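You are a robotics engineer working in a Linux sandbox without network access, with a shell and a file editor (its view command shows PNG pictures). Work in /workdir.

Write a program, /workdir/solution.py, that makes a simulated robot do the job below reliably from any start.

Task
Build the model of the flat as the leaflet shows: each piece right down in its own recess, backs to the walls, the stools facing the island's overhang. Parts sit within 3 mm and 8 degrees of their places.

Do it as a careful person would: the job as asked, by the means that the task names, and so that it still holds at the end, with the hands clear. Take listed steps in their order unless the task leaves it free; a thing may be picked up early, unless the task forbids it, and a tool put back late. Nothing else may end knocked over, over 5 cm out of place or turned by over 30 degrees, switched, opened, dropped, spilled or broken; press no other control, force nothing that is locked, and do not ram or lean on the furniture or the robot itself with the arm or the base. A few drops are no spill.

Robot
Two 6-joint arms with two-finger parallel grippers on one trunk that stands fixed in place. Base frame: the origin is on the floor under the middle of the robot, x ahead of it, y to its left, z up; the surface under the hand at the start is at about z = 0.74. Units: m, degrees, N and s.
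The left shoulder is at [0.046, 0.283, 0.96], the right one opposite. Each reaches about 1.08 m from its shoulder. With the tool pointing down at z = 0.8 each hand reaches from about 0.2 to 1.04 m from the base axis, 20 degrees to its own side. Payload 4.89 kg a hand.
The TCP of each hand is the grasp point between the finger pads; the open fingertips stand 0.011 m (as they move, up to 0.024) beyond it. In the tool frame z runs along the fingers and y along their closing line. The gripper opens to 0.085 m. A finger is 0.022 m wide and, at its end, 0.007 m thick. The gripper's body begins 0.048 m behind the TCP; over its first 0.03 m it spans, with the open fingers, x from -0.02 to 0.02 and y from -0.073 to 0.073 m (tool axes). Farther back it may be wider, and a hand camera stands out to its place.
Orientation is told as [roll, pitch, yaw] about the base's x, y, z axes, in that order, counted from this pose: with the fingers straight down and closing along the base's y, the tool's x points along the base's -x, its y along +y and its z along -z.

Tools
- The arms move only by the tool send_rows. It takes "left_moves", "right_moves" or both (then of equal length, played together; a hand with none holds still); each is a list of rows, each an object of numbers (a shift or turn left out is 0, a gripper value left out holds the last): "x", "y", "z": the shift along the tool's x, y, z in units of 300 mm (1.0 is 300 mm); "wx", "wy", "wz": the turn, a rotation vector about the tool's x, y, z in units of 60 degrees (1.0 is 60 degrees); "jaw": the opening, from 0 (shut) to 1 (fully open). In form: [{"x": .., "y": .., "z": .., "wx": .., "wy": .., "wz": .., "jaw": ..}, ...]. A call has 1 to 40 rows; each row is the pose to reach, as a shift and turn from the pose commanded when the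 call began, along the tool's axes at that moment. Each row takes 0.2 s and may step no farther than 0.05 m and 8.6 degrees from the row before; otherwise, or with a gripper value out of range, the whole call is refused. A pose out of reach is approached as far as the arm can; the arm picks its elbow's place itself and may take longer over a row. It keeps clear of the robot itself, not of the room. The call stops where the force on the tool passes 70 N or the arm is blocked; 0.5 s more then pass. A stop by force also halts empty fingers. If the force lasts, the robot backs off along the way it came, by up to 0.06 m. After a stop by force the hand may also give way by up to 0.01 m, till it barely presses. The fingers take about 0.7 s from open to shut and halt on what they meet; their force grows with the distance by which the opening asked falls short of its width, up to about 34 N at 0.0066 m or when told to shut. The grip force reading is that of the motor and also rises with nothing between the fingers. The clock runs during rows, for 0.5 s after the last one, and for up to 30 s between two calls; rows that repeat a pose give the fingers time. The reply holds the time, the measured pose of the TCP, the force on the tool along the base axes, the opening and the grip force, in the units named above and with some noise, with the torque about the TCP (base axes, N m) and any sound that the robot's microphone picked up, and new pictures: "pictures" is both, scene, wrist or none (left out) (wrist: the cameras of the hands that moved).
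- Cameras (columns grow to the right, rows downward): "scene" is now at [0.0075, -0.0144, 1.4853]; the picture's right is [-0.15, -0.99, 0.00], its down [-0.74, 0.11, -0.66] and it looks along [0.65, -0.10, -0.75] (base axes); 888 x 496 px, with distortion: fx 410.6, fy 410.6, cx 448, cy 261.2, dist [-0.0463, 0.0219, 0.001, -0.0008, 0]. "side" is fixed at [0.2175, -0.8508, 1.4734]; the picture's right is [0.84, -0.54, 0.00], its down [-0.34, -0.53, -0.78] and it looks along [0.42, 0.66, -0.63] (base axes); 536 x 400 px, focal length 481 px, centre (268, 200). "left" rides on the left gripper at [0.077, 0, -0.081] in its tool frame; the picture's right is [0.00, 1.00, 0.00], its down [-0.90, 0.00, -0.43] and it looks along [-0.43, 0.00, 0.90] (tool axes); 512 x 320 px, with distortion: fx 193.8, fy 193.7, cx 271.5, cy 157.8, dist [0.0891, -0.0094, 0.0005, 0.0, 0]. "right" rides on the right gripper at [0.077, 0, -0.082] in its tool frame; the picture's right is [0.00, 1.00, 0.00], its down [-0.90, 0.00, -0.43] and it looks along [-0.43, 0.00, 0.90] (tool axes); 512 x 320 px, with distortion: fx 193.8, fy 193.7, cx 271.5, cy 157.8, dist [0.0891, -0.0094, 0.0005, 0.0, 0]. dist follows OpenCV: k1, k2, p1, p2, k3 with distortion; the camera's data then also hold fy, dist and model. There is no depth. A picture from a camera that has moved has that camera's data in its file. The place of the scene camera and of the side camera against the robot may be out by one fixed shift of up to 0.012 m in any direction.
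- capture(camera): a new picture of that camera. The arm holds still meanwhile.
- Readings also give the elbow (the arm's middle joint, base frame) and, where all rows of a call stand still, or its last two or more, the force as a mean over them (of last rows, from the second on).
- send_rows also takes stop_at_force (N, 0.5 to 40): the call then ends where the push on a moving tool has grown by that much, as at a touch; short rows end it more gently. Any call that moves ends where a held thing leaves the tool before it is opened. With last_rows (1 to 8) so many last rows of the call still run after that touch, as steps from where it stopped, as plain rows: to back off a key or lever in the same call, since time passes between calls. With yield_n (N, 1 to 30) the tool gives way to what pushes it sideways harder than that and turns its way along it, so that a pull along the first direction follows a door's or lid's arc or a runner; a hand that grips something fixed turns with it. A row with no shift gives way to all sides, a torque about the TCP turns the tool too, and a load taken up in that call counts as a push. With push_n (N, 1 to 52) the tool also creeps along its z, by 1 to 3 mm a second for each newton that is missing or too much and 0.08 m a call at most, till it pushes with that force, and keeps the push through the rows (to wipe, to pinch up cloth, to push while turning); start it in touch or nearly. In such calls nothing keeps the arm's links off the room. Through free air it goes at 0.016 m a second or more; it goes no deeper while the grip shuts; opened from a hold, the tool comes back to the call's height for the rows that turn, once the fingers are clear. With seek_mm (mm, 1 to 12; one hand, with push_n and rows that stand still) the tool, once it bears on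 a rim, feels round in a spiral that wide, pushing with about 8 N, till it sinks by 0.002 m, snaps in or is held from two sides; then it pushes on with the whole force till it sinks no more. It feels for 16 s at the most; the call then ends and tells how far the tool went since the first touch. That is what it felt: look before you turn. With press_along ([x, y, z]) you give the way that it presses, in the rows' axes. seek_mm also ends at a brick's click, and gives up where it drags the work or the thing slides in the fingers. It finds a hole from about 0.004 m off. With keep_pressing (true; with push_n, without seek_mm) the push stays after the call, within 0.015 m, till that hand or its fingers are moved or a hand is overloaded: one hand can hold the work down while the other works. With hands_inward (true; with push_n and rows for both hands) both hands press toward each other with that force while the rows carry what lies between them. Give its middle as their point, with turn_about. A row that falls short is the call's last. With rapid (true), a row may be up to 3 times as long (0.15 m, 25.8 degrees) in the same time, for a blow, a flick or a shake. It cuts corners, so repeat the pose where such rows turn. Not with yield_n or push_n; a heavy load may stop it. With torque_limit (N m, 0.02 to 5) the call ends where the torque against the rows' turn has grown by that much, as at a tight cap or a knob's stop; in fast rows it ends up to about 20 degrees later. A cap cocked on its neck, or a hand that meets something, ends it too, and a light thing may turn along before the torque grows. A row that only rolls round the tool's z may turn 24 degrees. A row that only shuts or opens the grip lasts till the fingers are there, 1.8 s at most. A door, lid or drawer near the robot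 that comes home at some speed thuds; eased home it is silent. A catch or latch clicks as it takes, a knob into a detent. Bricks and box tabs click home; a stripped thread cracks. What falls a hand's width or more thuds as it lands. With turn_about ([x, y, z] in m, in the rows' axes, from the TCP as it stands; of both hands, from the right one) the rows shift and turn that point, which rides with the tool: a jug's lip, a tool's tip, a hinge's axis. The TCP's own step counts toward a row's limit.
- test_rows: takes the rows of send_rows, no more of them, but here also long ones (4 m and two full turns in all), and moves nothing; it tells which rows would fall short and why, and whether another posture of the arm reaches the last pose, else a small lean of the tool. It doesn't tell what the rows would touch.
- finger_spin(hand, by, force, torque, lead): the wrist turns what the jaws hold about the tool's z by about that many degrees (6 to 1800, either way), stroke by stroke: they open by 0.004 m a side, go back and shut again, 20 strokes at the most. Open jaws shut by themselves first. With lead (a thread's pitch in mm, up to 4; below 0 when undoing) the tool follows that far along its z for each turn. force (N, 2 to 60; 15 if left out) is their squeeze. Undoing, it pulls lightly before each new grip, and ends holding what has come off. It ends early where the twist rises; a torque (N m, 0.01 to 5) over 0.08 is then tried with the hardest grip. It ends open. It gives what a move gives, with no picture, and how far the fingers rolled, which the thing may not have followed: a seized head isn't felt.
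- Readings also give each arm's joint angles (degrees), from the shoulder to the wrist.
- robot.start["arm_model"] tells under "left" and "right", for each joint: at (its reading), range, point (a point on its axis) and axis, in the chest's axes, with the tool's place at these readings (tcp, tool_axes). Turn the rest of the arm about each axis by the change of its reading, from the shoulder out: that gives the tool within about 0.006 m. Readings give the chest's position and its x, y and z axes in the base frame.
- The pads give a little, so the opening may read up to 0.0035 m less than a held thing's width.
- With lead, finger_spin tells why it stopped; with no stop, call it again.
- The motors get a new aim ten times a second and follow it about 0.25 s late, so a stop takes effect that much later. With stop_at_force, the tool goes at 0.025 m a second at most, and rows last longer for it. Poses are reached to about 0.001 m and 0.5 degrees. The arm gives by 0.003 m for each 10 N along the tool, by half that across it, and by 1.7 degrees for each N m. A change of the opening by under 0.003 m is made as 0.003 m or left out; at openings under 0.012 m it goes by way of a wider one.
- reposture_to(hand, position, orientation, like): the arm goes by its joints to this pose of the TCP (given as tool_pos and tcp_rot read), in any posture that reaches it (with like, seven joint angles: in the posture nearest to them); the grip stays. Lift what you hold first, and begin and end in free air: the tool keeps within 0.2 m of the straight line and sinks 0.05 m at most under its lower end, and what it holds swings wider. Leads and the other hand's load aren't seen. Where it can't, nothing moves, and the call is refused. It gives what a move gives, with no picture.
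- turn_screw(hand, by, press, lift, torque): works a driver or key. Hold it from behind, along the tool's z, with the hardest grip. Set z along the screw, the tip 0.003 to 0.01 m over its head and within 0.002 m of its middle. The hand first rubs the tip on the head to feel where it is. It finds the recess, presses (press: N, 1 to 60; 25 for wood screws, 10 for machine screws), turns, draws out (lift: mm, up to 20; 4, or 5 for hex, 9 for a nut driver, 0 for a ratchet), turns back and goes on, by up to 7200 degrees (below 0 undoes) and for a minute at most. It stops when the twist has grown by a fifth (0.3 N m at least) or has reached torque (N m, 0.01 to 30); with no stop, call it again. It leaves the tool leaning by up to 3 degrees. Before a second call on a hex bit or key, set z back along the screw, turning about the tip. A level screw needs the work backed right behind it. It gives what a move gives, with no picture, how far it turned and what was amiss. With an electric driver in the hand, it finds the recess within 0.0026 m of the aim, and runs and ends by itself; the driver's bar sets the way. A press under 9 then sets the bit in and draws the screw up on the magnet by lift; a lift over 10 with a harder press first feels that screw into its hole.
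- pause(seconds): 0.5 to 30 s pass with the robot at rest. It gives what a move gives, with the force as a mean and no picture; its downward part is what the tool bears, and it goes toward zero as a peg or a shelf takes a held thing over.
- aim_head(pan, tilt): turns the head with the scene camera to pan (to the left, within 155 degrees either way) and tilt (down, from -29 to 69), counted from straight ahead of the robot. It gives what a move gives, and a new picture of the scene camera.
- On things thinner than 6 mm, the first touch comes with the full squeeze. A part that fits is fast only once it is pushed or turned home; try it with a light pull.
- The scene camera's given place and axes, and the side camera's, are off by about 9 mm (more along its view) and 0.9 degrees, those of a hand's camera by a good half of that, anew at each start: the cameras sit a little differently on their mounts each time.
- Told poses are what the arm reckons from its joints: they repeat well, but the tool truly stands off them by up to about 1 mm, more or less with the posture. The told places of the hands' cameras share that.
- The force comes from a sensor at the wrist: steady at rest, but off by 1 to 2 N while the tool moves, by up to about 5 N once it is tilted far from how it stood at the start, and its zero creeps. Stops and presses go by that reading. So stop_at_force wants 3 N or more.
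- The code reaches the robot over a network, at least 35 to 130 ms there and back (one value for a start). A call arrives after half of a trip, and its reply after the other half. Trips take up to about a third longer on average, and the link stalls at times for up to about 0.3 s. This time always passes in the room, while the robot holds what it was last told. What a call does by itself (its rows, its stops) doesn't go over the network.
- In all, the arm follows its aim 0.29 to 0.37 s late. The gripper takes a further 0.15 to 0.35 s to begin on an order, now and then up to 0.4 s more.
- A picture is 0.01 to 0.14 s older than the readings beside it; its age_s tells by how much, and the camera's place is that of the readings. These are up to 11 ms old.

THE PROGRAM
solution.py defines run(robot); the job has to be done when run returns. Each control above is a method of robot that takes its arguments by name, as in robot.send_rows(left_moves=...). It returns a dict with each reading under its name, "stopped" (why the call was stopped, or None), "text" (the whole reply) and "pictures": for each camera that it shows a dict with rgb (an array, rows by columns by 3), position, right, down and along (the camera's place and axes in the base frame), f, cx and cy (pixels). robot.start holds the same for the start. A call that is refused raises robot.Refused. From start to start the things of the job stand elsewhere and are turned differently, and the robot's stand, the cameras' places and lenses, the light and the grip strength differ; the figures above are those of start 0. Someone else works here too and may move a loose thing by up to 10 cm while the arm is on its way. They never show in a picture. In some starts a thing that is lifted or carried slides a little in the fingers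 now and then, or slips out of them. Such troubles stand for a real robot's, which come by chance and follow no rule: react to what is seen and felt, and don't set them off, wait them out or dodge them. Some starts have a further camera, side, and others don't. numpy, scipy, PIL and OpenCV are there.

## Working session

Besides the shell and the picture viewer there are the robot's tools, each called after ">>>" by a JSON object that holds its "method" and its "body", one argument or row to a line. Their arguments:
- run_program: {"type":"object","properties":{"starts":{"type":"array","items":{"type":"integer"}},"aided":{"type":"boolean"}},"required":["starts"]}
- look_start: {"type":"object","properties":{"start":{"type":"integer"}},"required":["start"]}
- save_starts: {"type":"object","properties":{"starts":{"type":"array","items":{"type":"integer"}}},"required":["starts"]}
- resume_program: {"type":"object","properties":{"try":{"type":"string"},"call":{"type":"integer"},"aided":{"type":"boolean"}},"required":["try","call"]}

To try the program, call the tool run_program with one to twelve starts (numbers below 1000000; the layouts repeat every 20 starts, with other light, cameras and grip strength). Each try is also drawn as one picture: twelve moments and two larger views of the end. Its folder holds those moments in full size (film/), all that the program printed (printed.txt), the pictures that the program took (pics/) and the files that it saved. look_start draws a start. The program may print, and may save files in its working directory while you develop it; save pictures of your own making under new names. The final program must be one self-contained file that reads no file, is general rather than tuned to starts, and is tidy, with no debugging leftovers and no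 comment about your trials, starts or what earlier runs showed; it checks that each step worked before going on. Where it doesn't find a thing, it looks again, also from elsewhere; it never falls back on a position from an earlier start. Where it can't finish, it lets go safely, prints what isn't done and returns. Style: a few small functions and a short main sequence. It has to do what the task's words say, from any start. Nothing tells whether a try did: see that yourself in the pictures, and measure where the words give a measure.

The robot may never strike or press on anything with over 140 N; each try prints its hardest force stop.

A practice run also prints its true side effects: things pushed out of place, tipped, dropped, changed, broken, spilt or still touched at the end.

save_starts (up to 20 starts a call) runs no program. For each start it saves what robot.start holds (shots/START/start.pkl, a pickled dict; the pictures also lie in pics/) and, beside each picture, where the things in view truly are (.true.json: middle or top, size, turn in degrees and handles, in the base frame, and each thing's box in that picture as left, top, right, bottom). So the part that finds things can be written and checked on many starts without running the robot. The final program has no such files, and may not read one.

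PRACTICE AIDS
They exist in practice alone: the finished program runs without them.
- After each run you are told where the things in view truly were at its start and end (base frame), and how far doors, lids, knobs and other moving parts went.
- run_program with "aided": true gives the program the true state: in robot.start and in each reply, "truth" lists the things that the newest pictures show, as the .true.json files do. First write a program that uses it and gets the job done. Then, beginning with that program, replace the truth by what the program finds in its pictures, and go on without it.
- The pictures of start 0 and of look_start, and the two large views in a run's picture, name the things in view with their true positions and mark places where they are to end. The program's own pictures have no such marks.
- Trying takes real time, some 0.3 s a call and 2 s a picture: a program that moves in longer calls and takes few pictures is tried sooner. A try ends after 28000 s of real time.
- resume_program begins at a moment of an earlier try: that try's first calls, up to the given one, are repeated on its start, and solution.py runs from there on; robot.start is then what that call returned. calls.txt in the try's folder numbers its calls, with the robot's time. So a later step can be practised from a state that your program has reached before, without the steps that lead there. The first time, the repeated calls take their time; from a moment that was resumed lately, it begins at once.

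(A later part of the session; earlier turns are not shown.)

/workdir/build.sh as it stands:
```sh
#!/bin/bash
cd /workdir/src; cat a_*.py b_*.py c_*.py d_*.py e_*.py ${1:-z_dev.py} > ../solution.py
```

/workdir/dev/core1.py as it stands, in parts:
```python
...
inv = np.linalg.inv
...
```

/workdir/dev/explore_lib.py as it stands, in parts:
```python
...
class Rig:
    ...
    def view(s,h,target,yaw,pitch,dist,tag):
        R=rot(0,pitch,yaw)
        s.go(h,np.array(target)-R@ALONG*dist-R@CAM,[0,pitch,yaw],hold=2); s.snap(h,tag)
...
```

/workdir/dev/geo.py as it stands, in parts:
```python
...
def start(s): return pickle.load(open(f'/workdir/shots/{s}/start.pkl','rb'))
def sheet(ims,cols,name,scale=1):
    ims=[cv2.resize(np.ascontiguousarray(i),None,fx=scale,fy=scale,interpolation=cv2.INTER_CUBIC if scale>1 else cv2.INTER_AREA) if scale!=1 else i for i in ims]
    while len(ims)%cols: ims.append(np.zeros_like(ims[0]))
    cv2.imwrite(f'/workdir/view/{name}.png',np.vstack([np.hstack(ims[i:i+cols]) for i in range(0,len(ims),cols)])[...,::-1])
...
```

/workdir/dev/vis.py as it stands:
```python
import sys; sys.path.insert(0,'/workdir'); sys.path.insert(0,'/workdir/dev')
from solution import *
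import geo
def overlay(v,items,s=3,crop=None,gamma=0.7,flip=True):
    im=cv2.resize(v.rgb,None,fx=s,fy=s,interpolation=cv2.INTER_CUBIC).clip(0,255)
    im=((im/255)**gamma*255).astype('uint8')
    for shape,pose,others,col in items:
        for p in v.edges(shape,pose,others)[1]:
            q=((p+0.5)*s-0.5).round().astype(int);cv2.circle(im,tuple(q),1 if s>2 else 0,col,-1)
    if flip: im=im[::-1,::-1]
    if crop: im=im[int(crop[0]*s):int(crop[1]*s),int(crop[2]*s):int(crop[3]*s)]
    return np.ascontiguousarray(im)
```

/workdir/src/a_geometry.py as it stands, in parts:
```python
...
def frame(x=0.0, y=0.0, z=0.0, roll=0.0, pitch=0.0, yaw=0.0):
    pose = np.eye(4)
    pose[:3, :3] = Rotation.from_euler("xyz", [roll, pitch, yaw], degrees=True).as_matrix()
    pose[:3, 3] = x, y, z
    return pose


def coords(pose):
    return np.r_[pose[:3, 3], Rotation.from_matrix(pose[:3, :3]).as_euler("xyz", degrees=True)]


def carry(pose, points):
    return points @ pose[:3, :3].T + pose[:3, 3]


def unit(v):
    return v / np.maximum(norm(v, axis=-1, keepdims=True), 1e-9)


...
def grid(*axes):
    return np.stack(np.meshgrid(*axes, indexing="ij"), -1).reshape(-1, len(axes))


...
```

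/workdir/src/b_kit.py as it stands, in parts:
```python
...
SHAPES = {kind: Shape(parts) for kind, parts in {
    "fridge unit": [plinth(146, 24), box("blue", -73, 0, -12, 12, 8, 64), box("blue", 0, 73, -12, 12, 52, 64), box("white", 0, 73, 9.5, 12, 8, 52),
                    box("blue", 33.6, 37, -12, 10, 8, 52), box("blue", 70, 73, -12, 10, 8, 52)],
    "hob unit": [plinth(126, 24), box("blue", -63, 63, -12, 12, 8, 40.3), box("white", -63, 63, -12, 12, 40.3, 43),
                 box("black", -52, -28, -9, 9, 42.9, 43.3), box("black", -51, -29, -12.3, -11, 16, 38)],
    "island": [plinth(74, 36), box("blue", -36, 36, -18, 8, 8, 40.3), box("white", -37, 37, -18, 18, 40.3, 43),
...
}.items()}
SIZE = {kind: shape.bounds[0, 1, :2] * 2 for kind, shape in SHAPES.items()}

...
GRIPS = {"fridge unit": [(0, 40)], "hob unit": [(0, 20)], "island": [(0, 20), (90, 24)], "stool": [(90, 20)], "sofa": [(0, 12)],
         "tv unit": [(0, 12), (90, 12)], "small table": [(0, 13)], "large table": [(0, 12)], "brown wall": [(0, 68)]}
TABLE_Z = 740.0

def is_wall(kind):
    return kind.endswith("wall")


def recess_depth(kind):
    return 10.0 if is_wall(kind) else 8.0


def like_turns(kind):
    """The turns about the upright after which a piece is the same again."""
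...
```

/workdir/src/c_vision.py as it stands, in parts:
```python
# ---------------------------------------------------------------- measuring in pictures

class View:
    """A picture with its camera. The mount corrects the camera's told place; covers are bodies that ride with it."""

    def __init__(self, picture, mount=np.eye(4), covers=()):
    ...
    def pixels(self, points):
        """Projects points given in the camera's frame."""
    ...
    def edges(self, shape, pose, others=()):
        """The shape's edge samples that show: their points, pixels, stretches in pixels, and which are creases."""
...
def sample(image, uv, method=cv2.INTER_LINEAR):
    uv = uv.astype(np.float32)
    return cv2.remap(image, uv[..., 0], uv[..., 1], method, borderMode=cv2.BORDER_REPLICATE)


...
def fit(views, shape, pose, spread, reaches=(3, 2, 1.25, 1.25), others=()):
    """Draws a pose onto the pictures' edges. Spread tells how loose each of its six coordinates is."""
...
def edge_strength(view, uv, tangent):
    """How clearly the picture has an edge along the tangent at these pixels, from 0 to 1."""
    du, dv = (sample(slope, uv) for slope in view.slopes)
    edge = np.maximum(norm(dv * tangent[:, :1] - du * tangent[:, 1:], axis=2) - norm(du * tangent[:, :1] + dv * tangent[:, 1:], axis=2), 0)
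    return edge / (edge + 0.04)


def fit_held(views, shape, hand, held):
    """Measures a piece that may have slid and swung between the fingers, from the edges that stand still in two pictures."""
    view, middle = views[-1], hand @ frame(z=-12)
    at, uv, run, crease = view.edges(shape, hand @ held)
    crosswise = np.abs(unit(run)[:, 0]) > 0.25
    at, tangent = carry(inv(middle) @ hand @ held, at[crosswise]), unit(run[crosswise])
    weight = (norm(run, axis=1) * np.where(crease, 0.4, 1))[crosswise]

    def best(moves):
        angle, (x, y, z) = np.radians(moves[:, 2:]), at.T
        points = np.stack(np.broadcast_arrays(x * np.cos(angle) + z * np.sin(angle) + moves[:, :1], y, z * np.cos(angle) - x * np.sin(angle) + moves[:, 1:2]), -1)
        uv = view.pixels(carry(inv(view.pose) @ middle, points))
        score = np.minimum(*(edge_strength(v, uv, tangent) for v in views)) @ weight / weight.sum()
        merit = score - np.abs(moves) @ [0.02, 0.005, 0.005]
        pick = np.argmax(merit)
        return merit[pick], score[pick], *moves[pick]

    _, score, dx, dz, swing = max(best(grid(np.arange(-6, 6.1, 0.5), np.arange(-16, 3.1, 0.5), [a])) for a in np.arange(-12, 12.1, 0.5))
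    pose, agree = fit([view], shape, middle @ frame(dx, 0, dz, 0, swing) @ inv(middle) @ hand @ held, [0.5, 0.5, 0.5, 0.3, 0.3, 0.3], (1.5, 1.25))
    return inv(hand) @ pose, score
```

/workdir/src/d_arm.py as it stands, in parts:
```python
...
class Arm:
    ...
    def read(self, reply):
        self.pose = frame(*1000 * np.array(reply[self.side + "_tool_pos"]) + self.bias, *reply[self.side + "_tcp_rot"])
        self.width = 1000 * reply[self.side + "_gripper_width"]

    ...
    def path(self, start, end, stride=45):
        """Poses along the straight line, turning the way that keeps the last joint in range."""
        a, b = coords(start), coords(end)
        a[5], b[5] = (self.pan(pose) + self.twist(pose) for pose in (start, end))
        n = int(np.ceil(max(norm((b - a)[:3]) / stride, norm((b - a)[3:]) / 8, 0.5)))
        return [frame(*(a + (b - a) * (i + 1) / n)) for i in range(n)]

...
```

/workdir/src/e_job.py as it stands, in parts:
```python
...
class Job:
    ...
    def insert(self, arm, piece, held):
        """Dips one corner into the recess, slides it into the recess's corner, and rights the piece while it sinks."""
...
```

View /workdir/view/a.png

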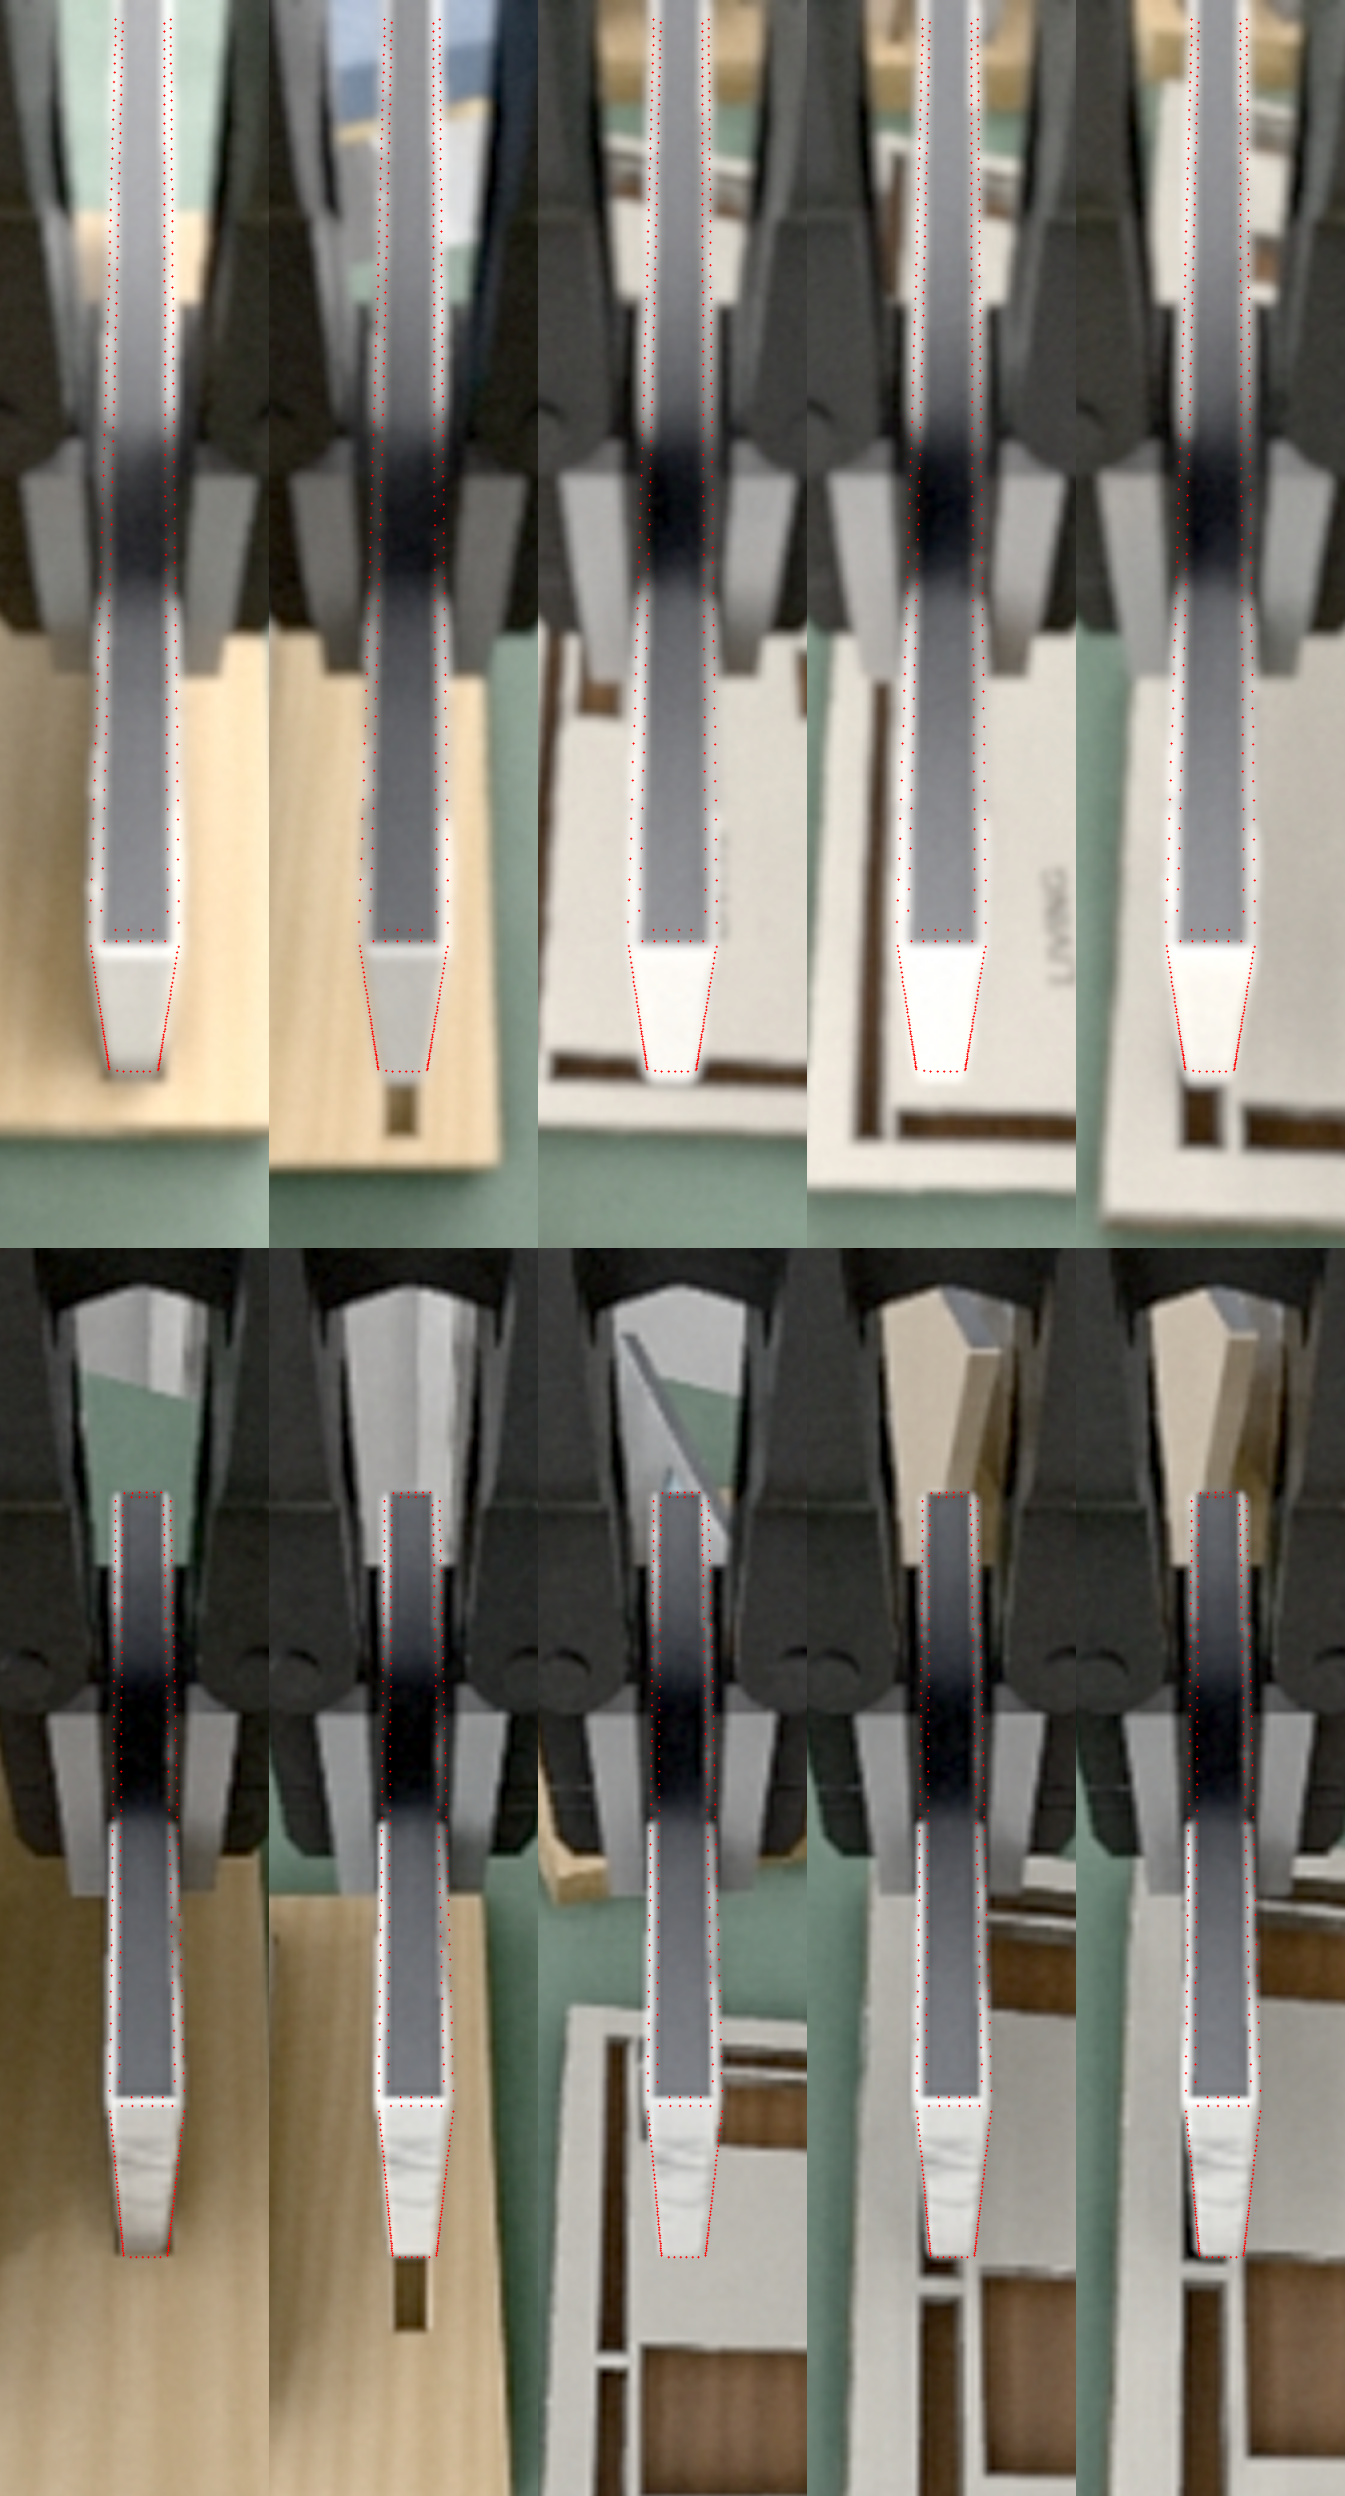

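```bash
cd /workdir; python - <<'E'
p='src/c_vision.py'; s=open(p).read()
i=s.index("def fit_held(")
s=s[:i]+'''def slid(view, hand, points, moves):
    """The pixels of points given in the hand's frame, after each of the moves (x, z, swing) between the finger pads."""
    angle, (x, y, z) = np.radians(moves[:, 2:]), (points - PADS[:3, 3]).T
    moved = np.broadcast_arrays(x * np.cos(angle) + z * np.sin(angle) + moves[:, :1], y, z * np.cos(angle) - x * np.sin(angle) + moves[:, 1:2])
    return view.pixels(carry(inv(view.pose) @ hand @ PADS, np.stack(moved, -1)))


def best_slide(score, held, shifts, drops, swings):
    """The pose in the hand that scores best; small moves are preferred."""
    def best(moves):
        merit = score(moves) - np.abs(moves) @ [0.02, 0.005, 0.005]
        return merit.max(), *moves[merit.argmax()]
    merit, x, z, swing = max(best(grid(shifts, drops, [swing])) for swing in swings)
    return PADS @ frame(x, 0, z, 0, swing) @ inv(PADS) @ held, merit


def span(low, high, step):
    return np.arange(low, high + step / 2, step)


def fit_held(views, shape, hand, held):
    """Measures furniture that may have slid and swung between the fingers, from the edges that stand still in two pictures."""
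    at, uv, run, crease = views[-1].edges(shape, hand @ held)
    crosswise = np.abs(unit(run)[:, 0]) > 0.25
    weight = (norm(run, axis=1) * np.where(crease, 0.4, 1))[crosswise]

    def score(moves):
        uv = slid(views[-1], hand, carry(held, at[crosswise]), moves)
        return np.minimum(*(edge_strength(view, uv, unit(run[crosswise])) for view in views)) @ weight / weight.sum()

    held, merit = best_slide(score, held, span(-4, 4, 0.5), span(-16, 3, 0.5), span(-12, 12, 0.5))
    return inv(hand) @ fit(views[-1:], shape, hand @ held, [0.5, 0.5, 0.5, 0.3, 0.3, 0.3], (1.5, 1.25))[0], merit


def fit_held_wall(view, shape, hand, held, lifted=True):
    """Measures a wall, which the camera sees edge-on, by the end of its grey cap and, once lifted, by its foot against the dark slot."""
    ends = np.array([[shape.low[0] + inset, y, z] for inset, z in ((1, 80), (0, 0)) for y in (-1.5, 0, 1.5)])

    def score(moves):
        uv = slid(view, hand, carry(held, ends), moves)
        rise = sample(view.rgb, uv - [0, 0.75], cv2.INTER_CUBIC) - sample(view.rgb, uv + [0, 0.75], cv2.INTER_CUBIC)
        cap, foot = (np.sqrt(np.maximum(step.mean(1).max(1), 0) / 60) for step in (rise[:, :3], -rise[:, 3:]))
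        return (cap + foot) / 2 if lifted else cap

    ranges = ([0], span(-16, 4, 0.25), span(-12, 12, 0.125)) if lifted else (span(-6, 6, 0.1), [0], [0])
    held, merit = best_slide(score, held, *ranges)
    return inv(hand) @ fit([view], shape, hand @ held, [0.01, 0.5, 0.01, 0.2, 0.003, 0.3], (1.25, 1.25))[0], merit


'''
s=s.replace('''# ---------------------------------------------------------------- measuring in pictures
''','''# ---------------------------------------------------------------- measuring in pictures

PADS = frame(z=-12)

''')
open(p,'w').write(s)
E
./build.sh
cat > /tmp/v.py <<'E'
import sys; sys.path.insert(0,'/workdir/dev')
from vis import *
import pickle,time
L=pickle.load(open('runs/013_start0/log.pkl','rb'))
M={'left':frame(-0.01,4.12,7.01,0.16,0.14,-0.52),'right':frame(0.51,-1.68,-9.34,0.28,0.44,0.26)}
C={'left':frame(-77.,-0.07,81.27,154.51,-0.01,90.01),'right':frame(-76.94,0.09,81.23,154.48,0.02,89.99)}
for i in (10,11,12,13,14,18,19,20,21,22,23,24):
    e=L[i]; v=View(e['pic'],M[e['cam']]); hand=v.told@inv(C[e['cam']])
    k='panelled wall' if i<16 else 'marble wall'
    t0=time.time()
    if i in (10,18): ref,m=fit_held_wall(v,SHAPES[k],hand,frame(51 if i<16 else 0,0,-84.74),False); h=ref
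    else: h,m=fit_held_wall(v,SHAPES[k],hand,ref)
    print(i,coords(h),m,time.time()-t0)
E
python /tmp/v.py
```

```text
10 [ 49.7   -0.03 -84.74  -0.04  -0.     0.13] 1.1856286754608152 0.006418466567993164
11 [  35.44   -0.13 -108.66   -0.01   10.62    0.11] 1.098995990753174 0.035402536392211914
12 [ 42.16   0.   -97.85  -0.02   5.75   0.08] 1.0976360654830932 0.03698110580444336
13 [ 45.17   0.01 -92.64  -0.01   3.5    0.08] 1.152366180419922 0.034830331802368164
14 [ 48.9    0.01 -86.28  -0.02   0.62   0.08] 1.2315123748779297 0.034401655197143555
18 [  0.     0.23 -84.74  -0.    -0.    -0.04] 1.625566959381103 0.005228757858276367
19 [  0.16   0.29 -84.49   0.04  -0.13  -0.14] 1.6492497158050536 0.033849477767944336
20 [ -6.5    0.16 -90.95  -0.02   5.12  -0.12] 1.4116832208633423 0.03571724891662598
21 [-15.12   0.27 -99.15  -0.05  12.     0.07] 1.1871832466125487 0.035259246826171875
22 [  0.16   0.24 -84.74   0.01  -0.12  -0.13] 1.5408072614669799 0.03507399559020996
23 [  0.32   0.25 -84.49   0.02  -0.25  -0.12] 1.5217078304290772 0.033396244049072266
24 [  0.79   0.2  -84.24  -0.03  -0.63  -0.1 ] 1.3560537195205689 0.033286094665527344
```

```bash
cd /workdir; python - <<'E'
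p='src/c_vision.py'; s=open(p).read()
i=s.index("def fit_held_wall(")
s=s[:i]+'''def fit_held_wall(view, shape, hand, held, lifted=True):
    """Measures a wall, which the camera sees edge-on, by the end of its grey cap and, once lifted, by its foot against the dark slot."""
    end = shape.low[0]
    points = carry(held, np.array([[x, y, z] for x, z in ((end + 1, 80), (end, 0)) for y in (-1.5, 0, 1.5)] + [[end, 0, z] for z in range(8, 66, 6)]))

    def score(moves):
        uv = slid(view, hand, points, moves)
        rise = sample(view.rgb, uv[:, :6] - [0, 0.75], cv2.INTER_CUBIC) - sample(view.rgb, uv[:, :6] + [0, 0.75], cv2.INTER_CUBIC)
        cap, foot = (np.sqrt(np.maximum(step.mean(1).max(1), 0) / 60) for step in (rise[:, :3], -rise[:, 3:]))
        uneven = np.ptp(sample(view.rgb, uv[:, 6:]), axis=1).max(1)
        return (cap + foot) / 2 - np.maximum(uneven - 20, 0) / 120 if lifted else cap

    ranges = ([0], span(-16, 4, 0.25), span(-12, 12, 0.125)) if lifted else (span(-6, 6, 0.1), [0], [0])
    held, merit = best_slide(score, held, *ranges)
    return inv(hand) @ fit([view], shape, hand @ held, [0.01, 0.5, 0.01, 0.2, 0.003, 0.3], (1.25, 1.25))[0], merit


'''
open(p,'w').write(s)
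p='src/b_kit.py'; s=open(p).read()
s=s.replace('''SIZE = {kind''','''for kind, shape in SHAPES.items():
    if kind.endswith("wall"):
        shape.edges = shape.edges[shape.edges[:, 2] != 80]  # the rim round the cap is too thin to measure by
SIZE = {kind''')
s=s.replace('''def recess_depth(kind):
    return 10.0 if is_wall(kind) else 8.0


''','')
s=s.replace('TABLE_Z = 740.0','TABLE_Z, RECESS_DEPTH = 740.0, 8.0').replace('[(0, 68)]','[(0, 65.5)]')
open(p,'w').write(s)
E
./build.sh; python /tmp/v.py; cat > /tmp/w.py <<'E'
import sys; sys.path.insert(0,'/workdir/dev')
import geo, numpy as np
geo.sheet([geo.start(s)['pictures']['scene']['rgb'] for s in (1,2,4,6,9,11)],2,'a',1)
for s in range(20):
    p=geo.start(s)['pictures']['scene']; print(s,np.round(p['position'],3),np.round(p['along'],2),p['f'],p['rgb'].shape,geo.start(s)['head pan, tilt'] if 'head pan, tilt' in geo.start(s) else '')
print(geo.start(0).keys())
E
python /tmp/w.py
```

```text
10 [ 49.7   -0.03 -84.74  -0.04  -0.     0.13] 1.1856286754608152 0.005431652069091797
11 [ 48.9   -0.05 -86.03  -0.06   0.62   0.12] 1.0847051525115967 0.04708981513977051
12 [ 49.54   0.02 -85.1    0.     0.12   0.07] 1.0716004800796508 0.04639267921447754
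13 [ 49.06   0.06 -85.92   0.03   0.5    0.06] 0.9556091070175171 0.04645872116088867
14 [ 49.7    0.05 -84.99   0.    -0.     0.08] 1.1505954551696778 0.0464017391204834
18 [  0.     0.23 -84.74  -0.01   0.    -0.03] 1.625566959381103 0.0044667720794677734
19 [  0.16   0.32 -84.74   0.04  -0.12  -0.11] 1.5461167240142821 0.04626893997192383
20 [  0.16   0.31 -84.74   0.04  -0.12  -0.07] 1.19875027179718 0.046079158782958984
21 [  0.16   0.3  -84.74   0.04  -0.12  -0.09] 1.1086003923416137 0.045896053314208984
22 [  0.16   0.28 -84.74   0.    -0.12  -0.05] 1.4847215557098388 0.046320438385009766
23 [  0.16   0.29 -84.74   0.01  -0.12  -0.06] 1.4415193939208983 0.045990943908691406
24 [  0.64   0.24 -84.49  -0.04  -0.5   -0.03] 1.2443787717819215 0.0462188720703125
0 [ 0.008 -0.014  1.485] [ 0.65 -0.1  -0.75] 410.6 (496, 888, 3) [-8.8, 48.6]
1 [ 0.007 -0.009  1.484] [ 0.64 -0.06 -0.76] 353.4 (496, 888, 3) [-5.6, 49.7]
2 [ 0.006 -0.032  1.49 ] [ 0.66 -0.23 -0.72] 419.1 (496, 888, 3) [-19.2, 46.1]
3 [ 0.002 -0.033  1.484] [ 0.61 -0.23 -0.76] 383.1 (496, 888, 3) [-20.7, 49.4]
4 [ 0.004 -0.023  1.483] [ 0.62 -0.16 -0.77] 443.4 (496, 888, 3) [-14.1, 50.1]
5 [-1.000e-03 -2.900e-02  1.479e+00] [ 0.57 -0.2  -0.8 ] 367.7 (496, 888, 3) [-18.8, 52.7]
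6 [ 0.005 -0.016  1.483] [ 0.63 -0.11 -0.77] 439.3 (496, 888, 3) [-9.7, 50.1]
7 [-0.004 -0.009  1.471] [ 0.53 -0.06 -0.85] 330.7 (496, 888, 3) [-6.6, 57.8]
8 [-0.    -0.034  1.482] [ 0.59 -0.24 -0.77] 383.6 (496, 888, 3) [-21.8, 50.6]
9 [-0.002 -0.022  1.476] [ 0.56 -0.14 -0.82] 372.6 (496, 888, 3) [-14.4, 54.7]
10 [ 0.004 -0.022  1.482] [ 0.62 -0.15 -0.77] 439.4 (496, 888, 3) [-13.5, 50.4]
11 [-1.000e-03 -3.700e-02  1.483e+00] [ 0.59 -0.26 -0.77] 369.4 (496, 888, 3) [-23.6, 50.3]
12 [ 0.002 -0.015  1.478] [ 0.59 -0.1  -0.8 ] 356.9 (496, 888, 3) [-10.0, 53.1]
13 [-0.    -0.005  1.475] [ 0.57 -0.03 -0.82] 445.4 (496, 888, 3) [-3.1, 55.2]
14 [ 1.000e-03 -8.000e-03  1.476e+00] [ 0.58 -0.05 -0.81] 330.3 (496, 888, 3) [-5.3, 54.2]
15 [ 0.002 -0.028  1.482] [ 0.61 -0.19 -0.77] 445.2 (496, 888, 3) [-17.3, 50.4]
16 [-1.000e-03 -1.000e-03  1.474e+00] [ 0.56 -0.01 -0.83] 381.8 (496, 888, 3) [-0.5, 56.3]
17 [ 0.003 -0.019  1.48 ] [ 0.61 -0.13 -0.79] 363.2 (496, 888, 3) [-11.8, 51.8]
18 [ 0.005 -0.022  1.484] [ 0.63 -0.15 -0.76] 432.2 (496, 888, 3) [-13.5, 49.6]
19 [-0.    -0.014  1.476] [ 0.57 -0.09 -0.82] 372.2 (496, 888, 3) [-9.1, 54.7]
dict_keys(['stopped', 'text', 'time', 'left_tool_pos', 'left_tcp_rot', 'left_ft_force', 'left_torque', 'left_gripper_width', 'left_grip_force', 'left_joint angles', 'left_elbow', 'right_tool_pos', 'right_tcp_rot', 'right_ft_force', 'right_torque', 'right_gripper_width', 'right_grip_force', 'right_joint angles', 'right_elbow', 'chest position', 'chest axes', 'head pan, tilt', 'pictures', 'arm_model'])
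```

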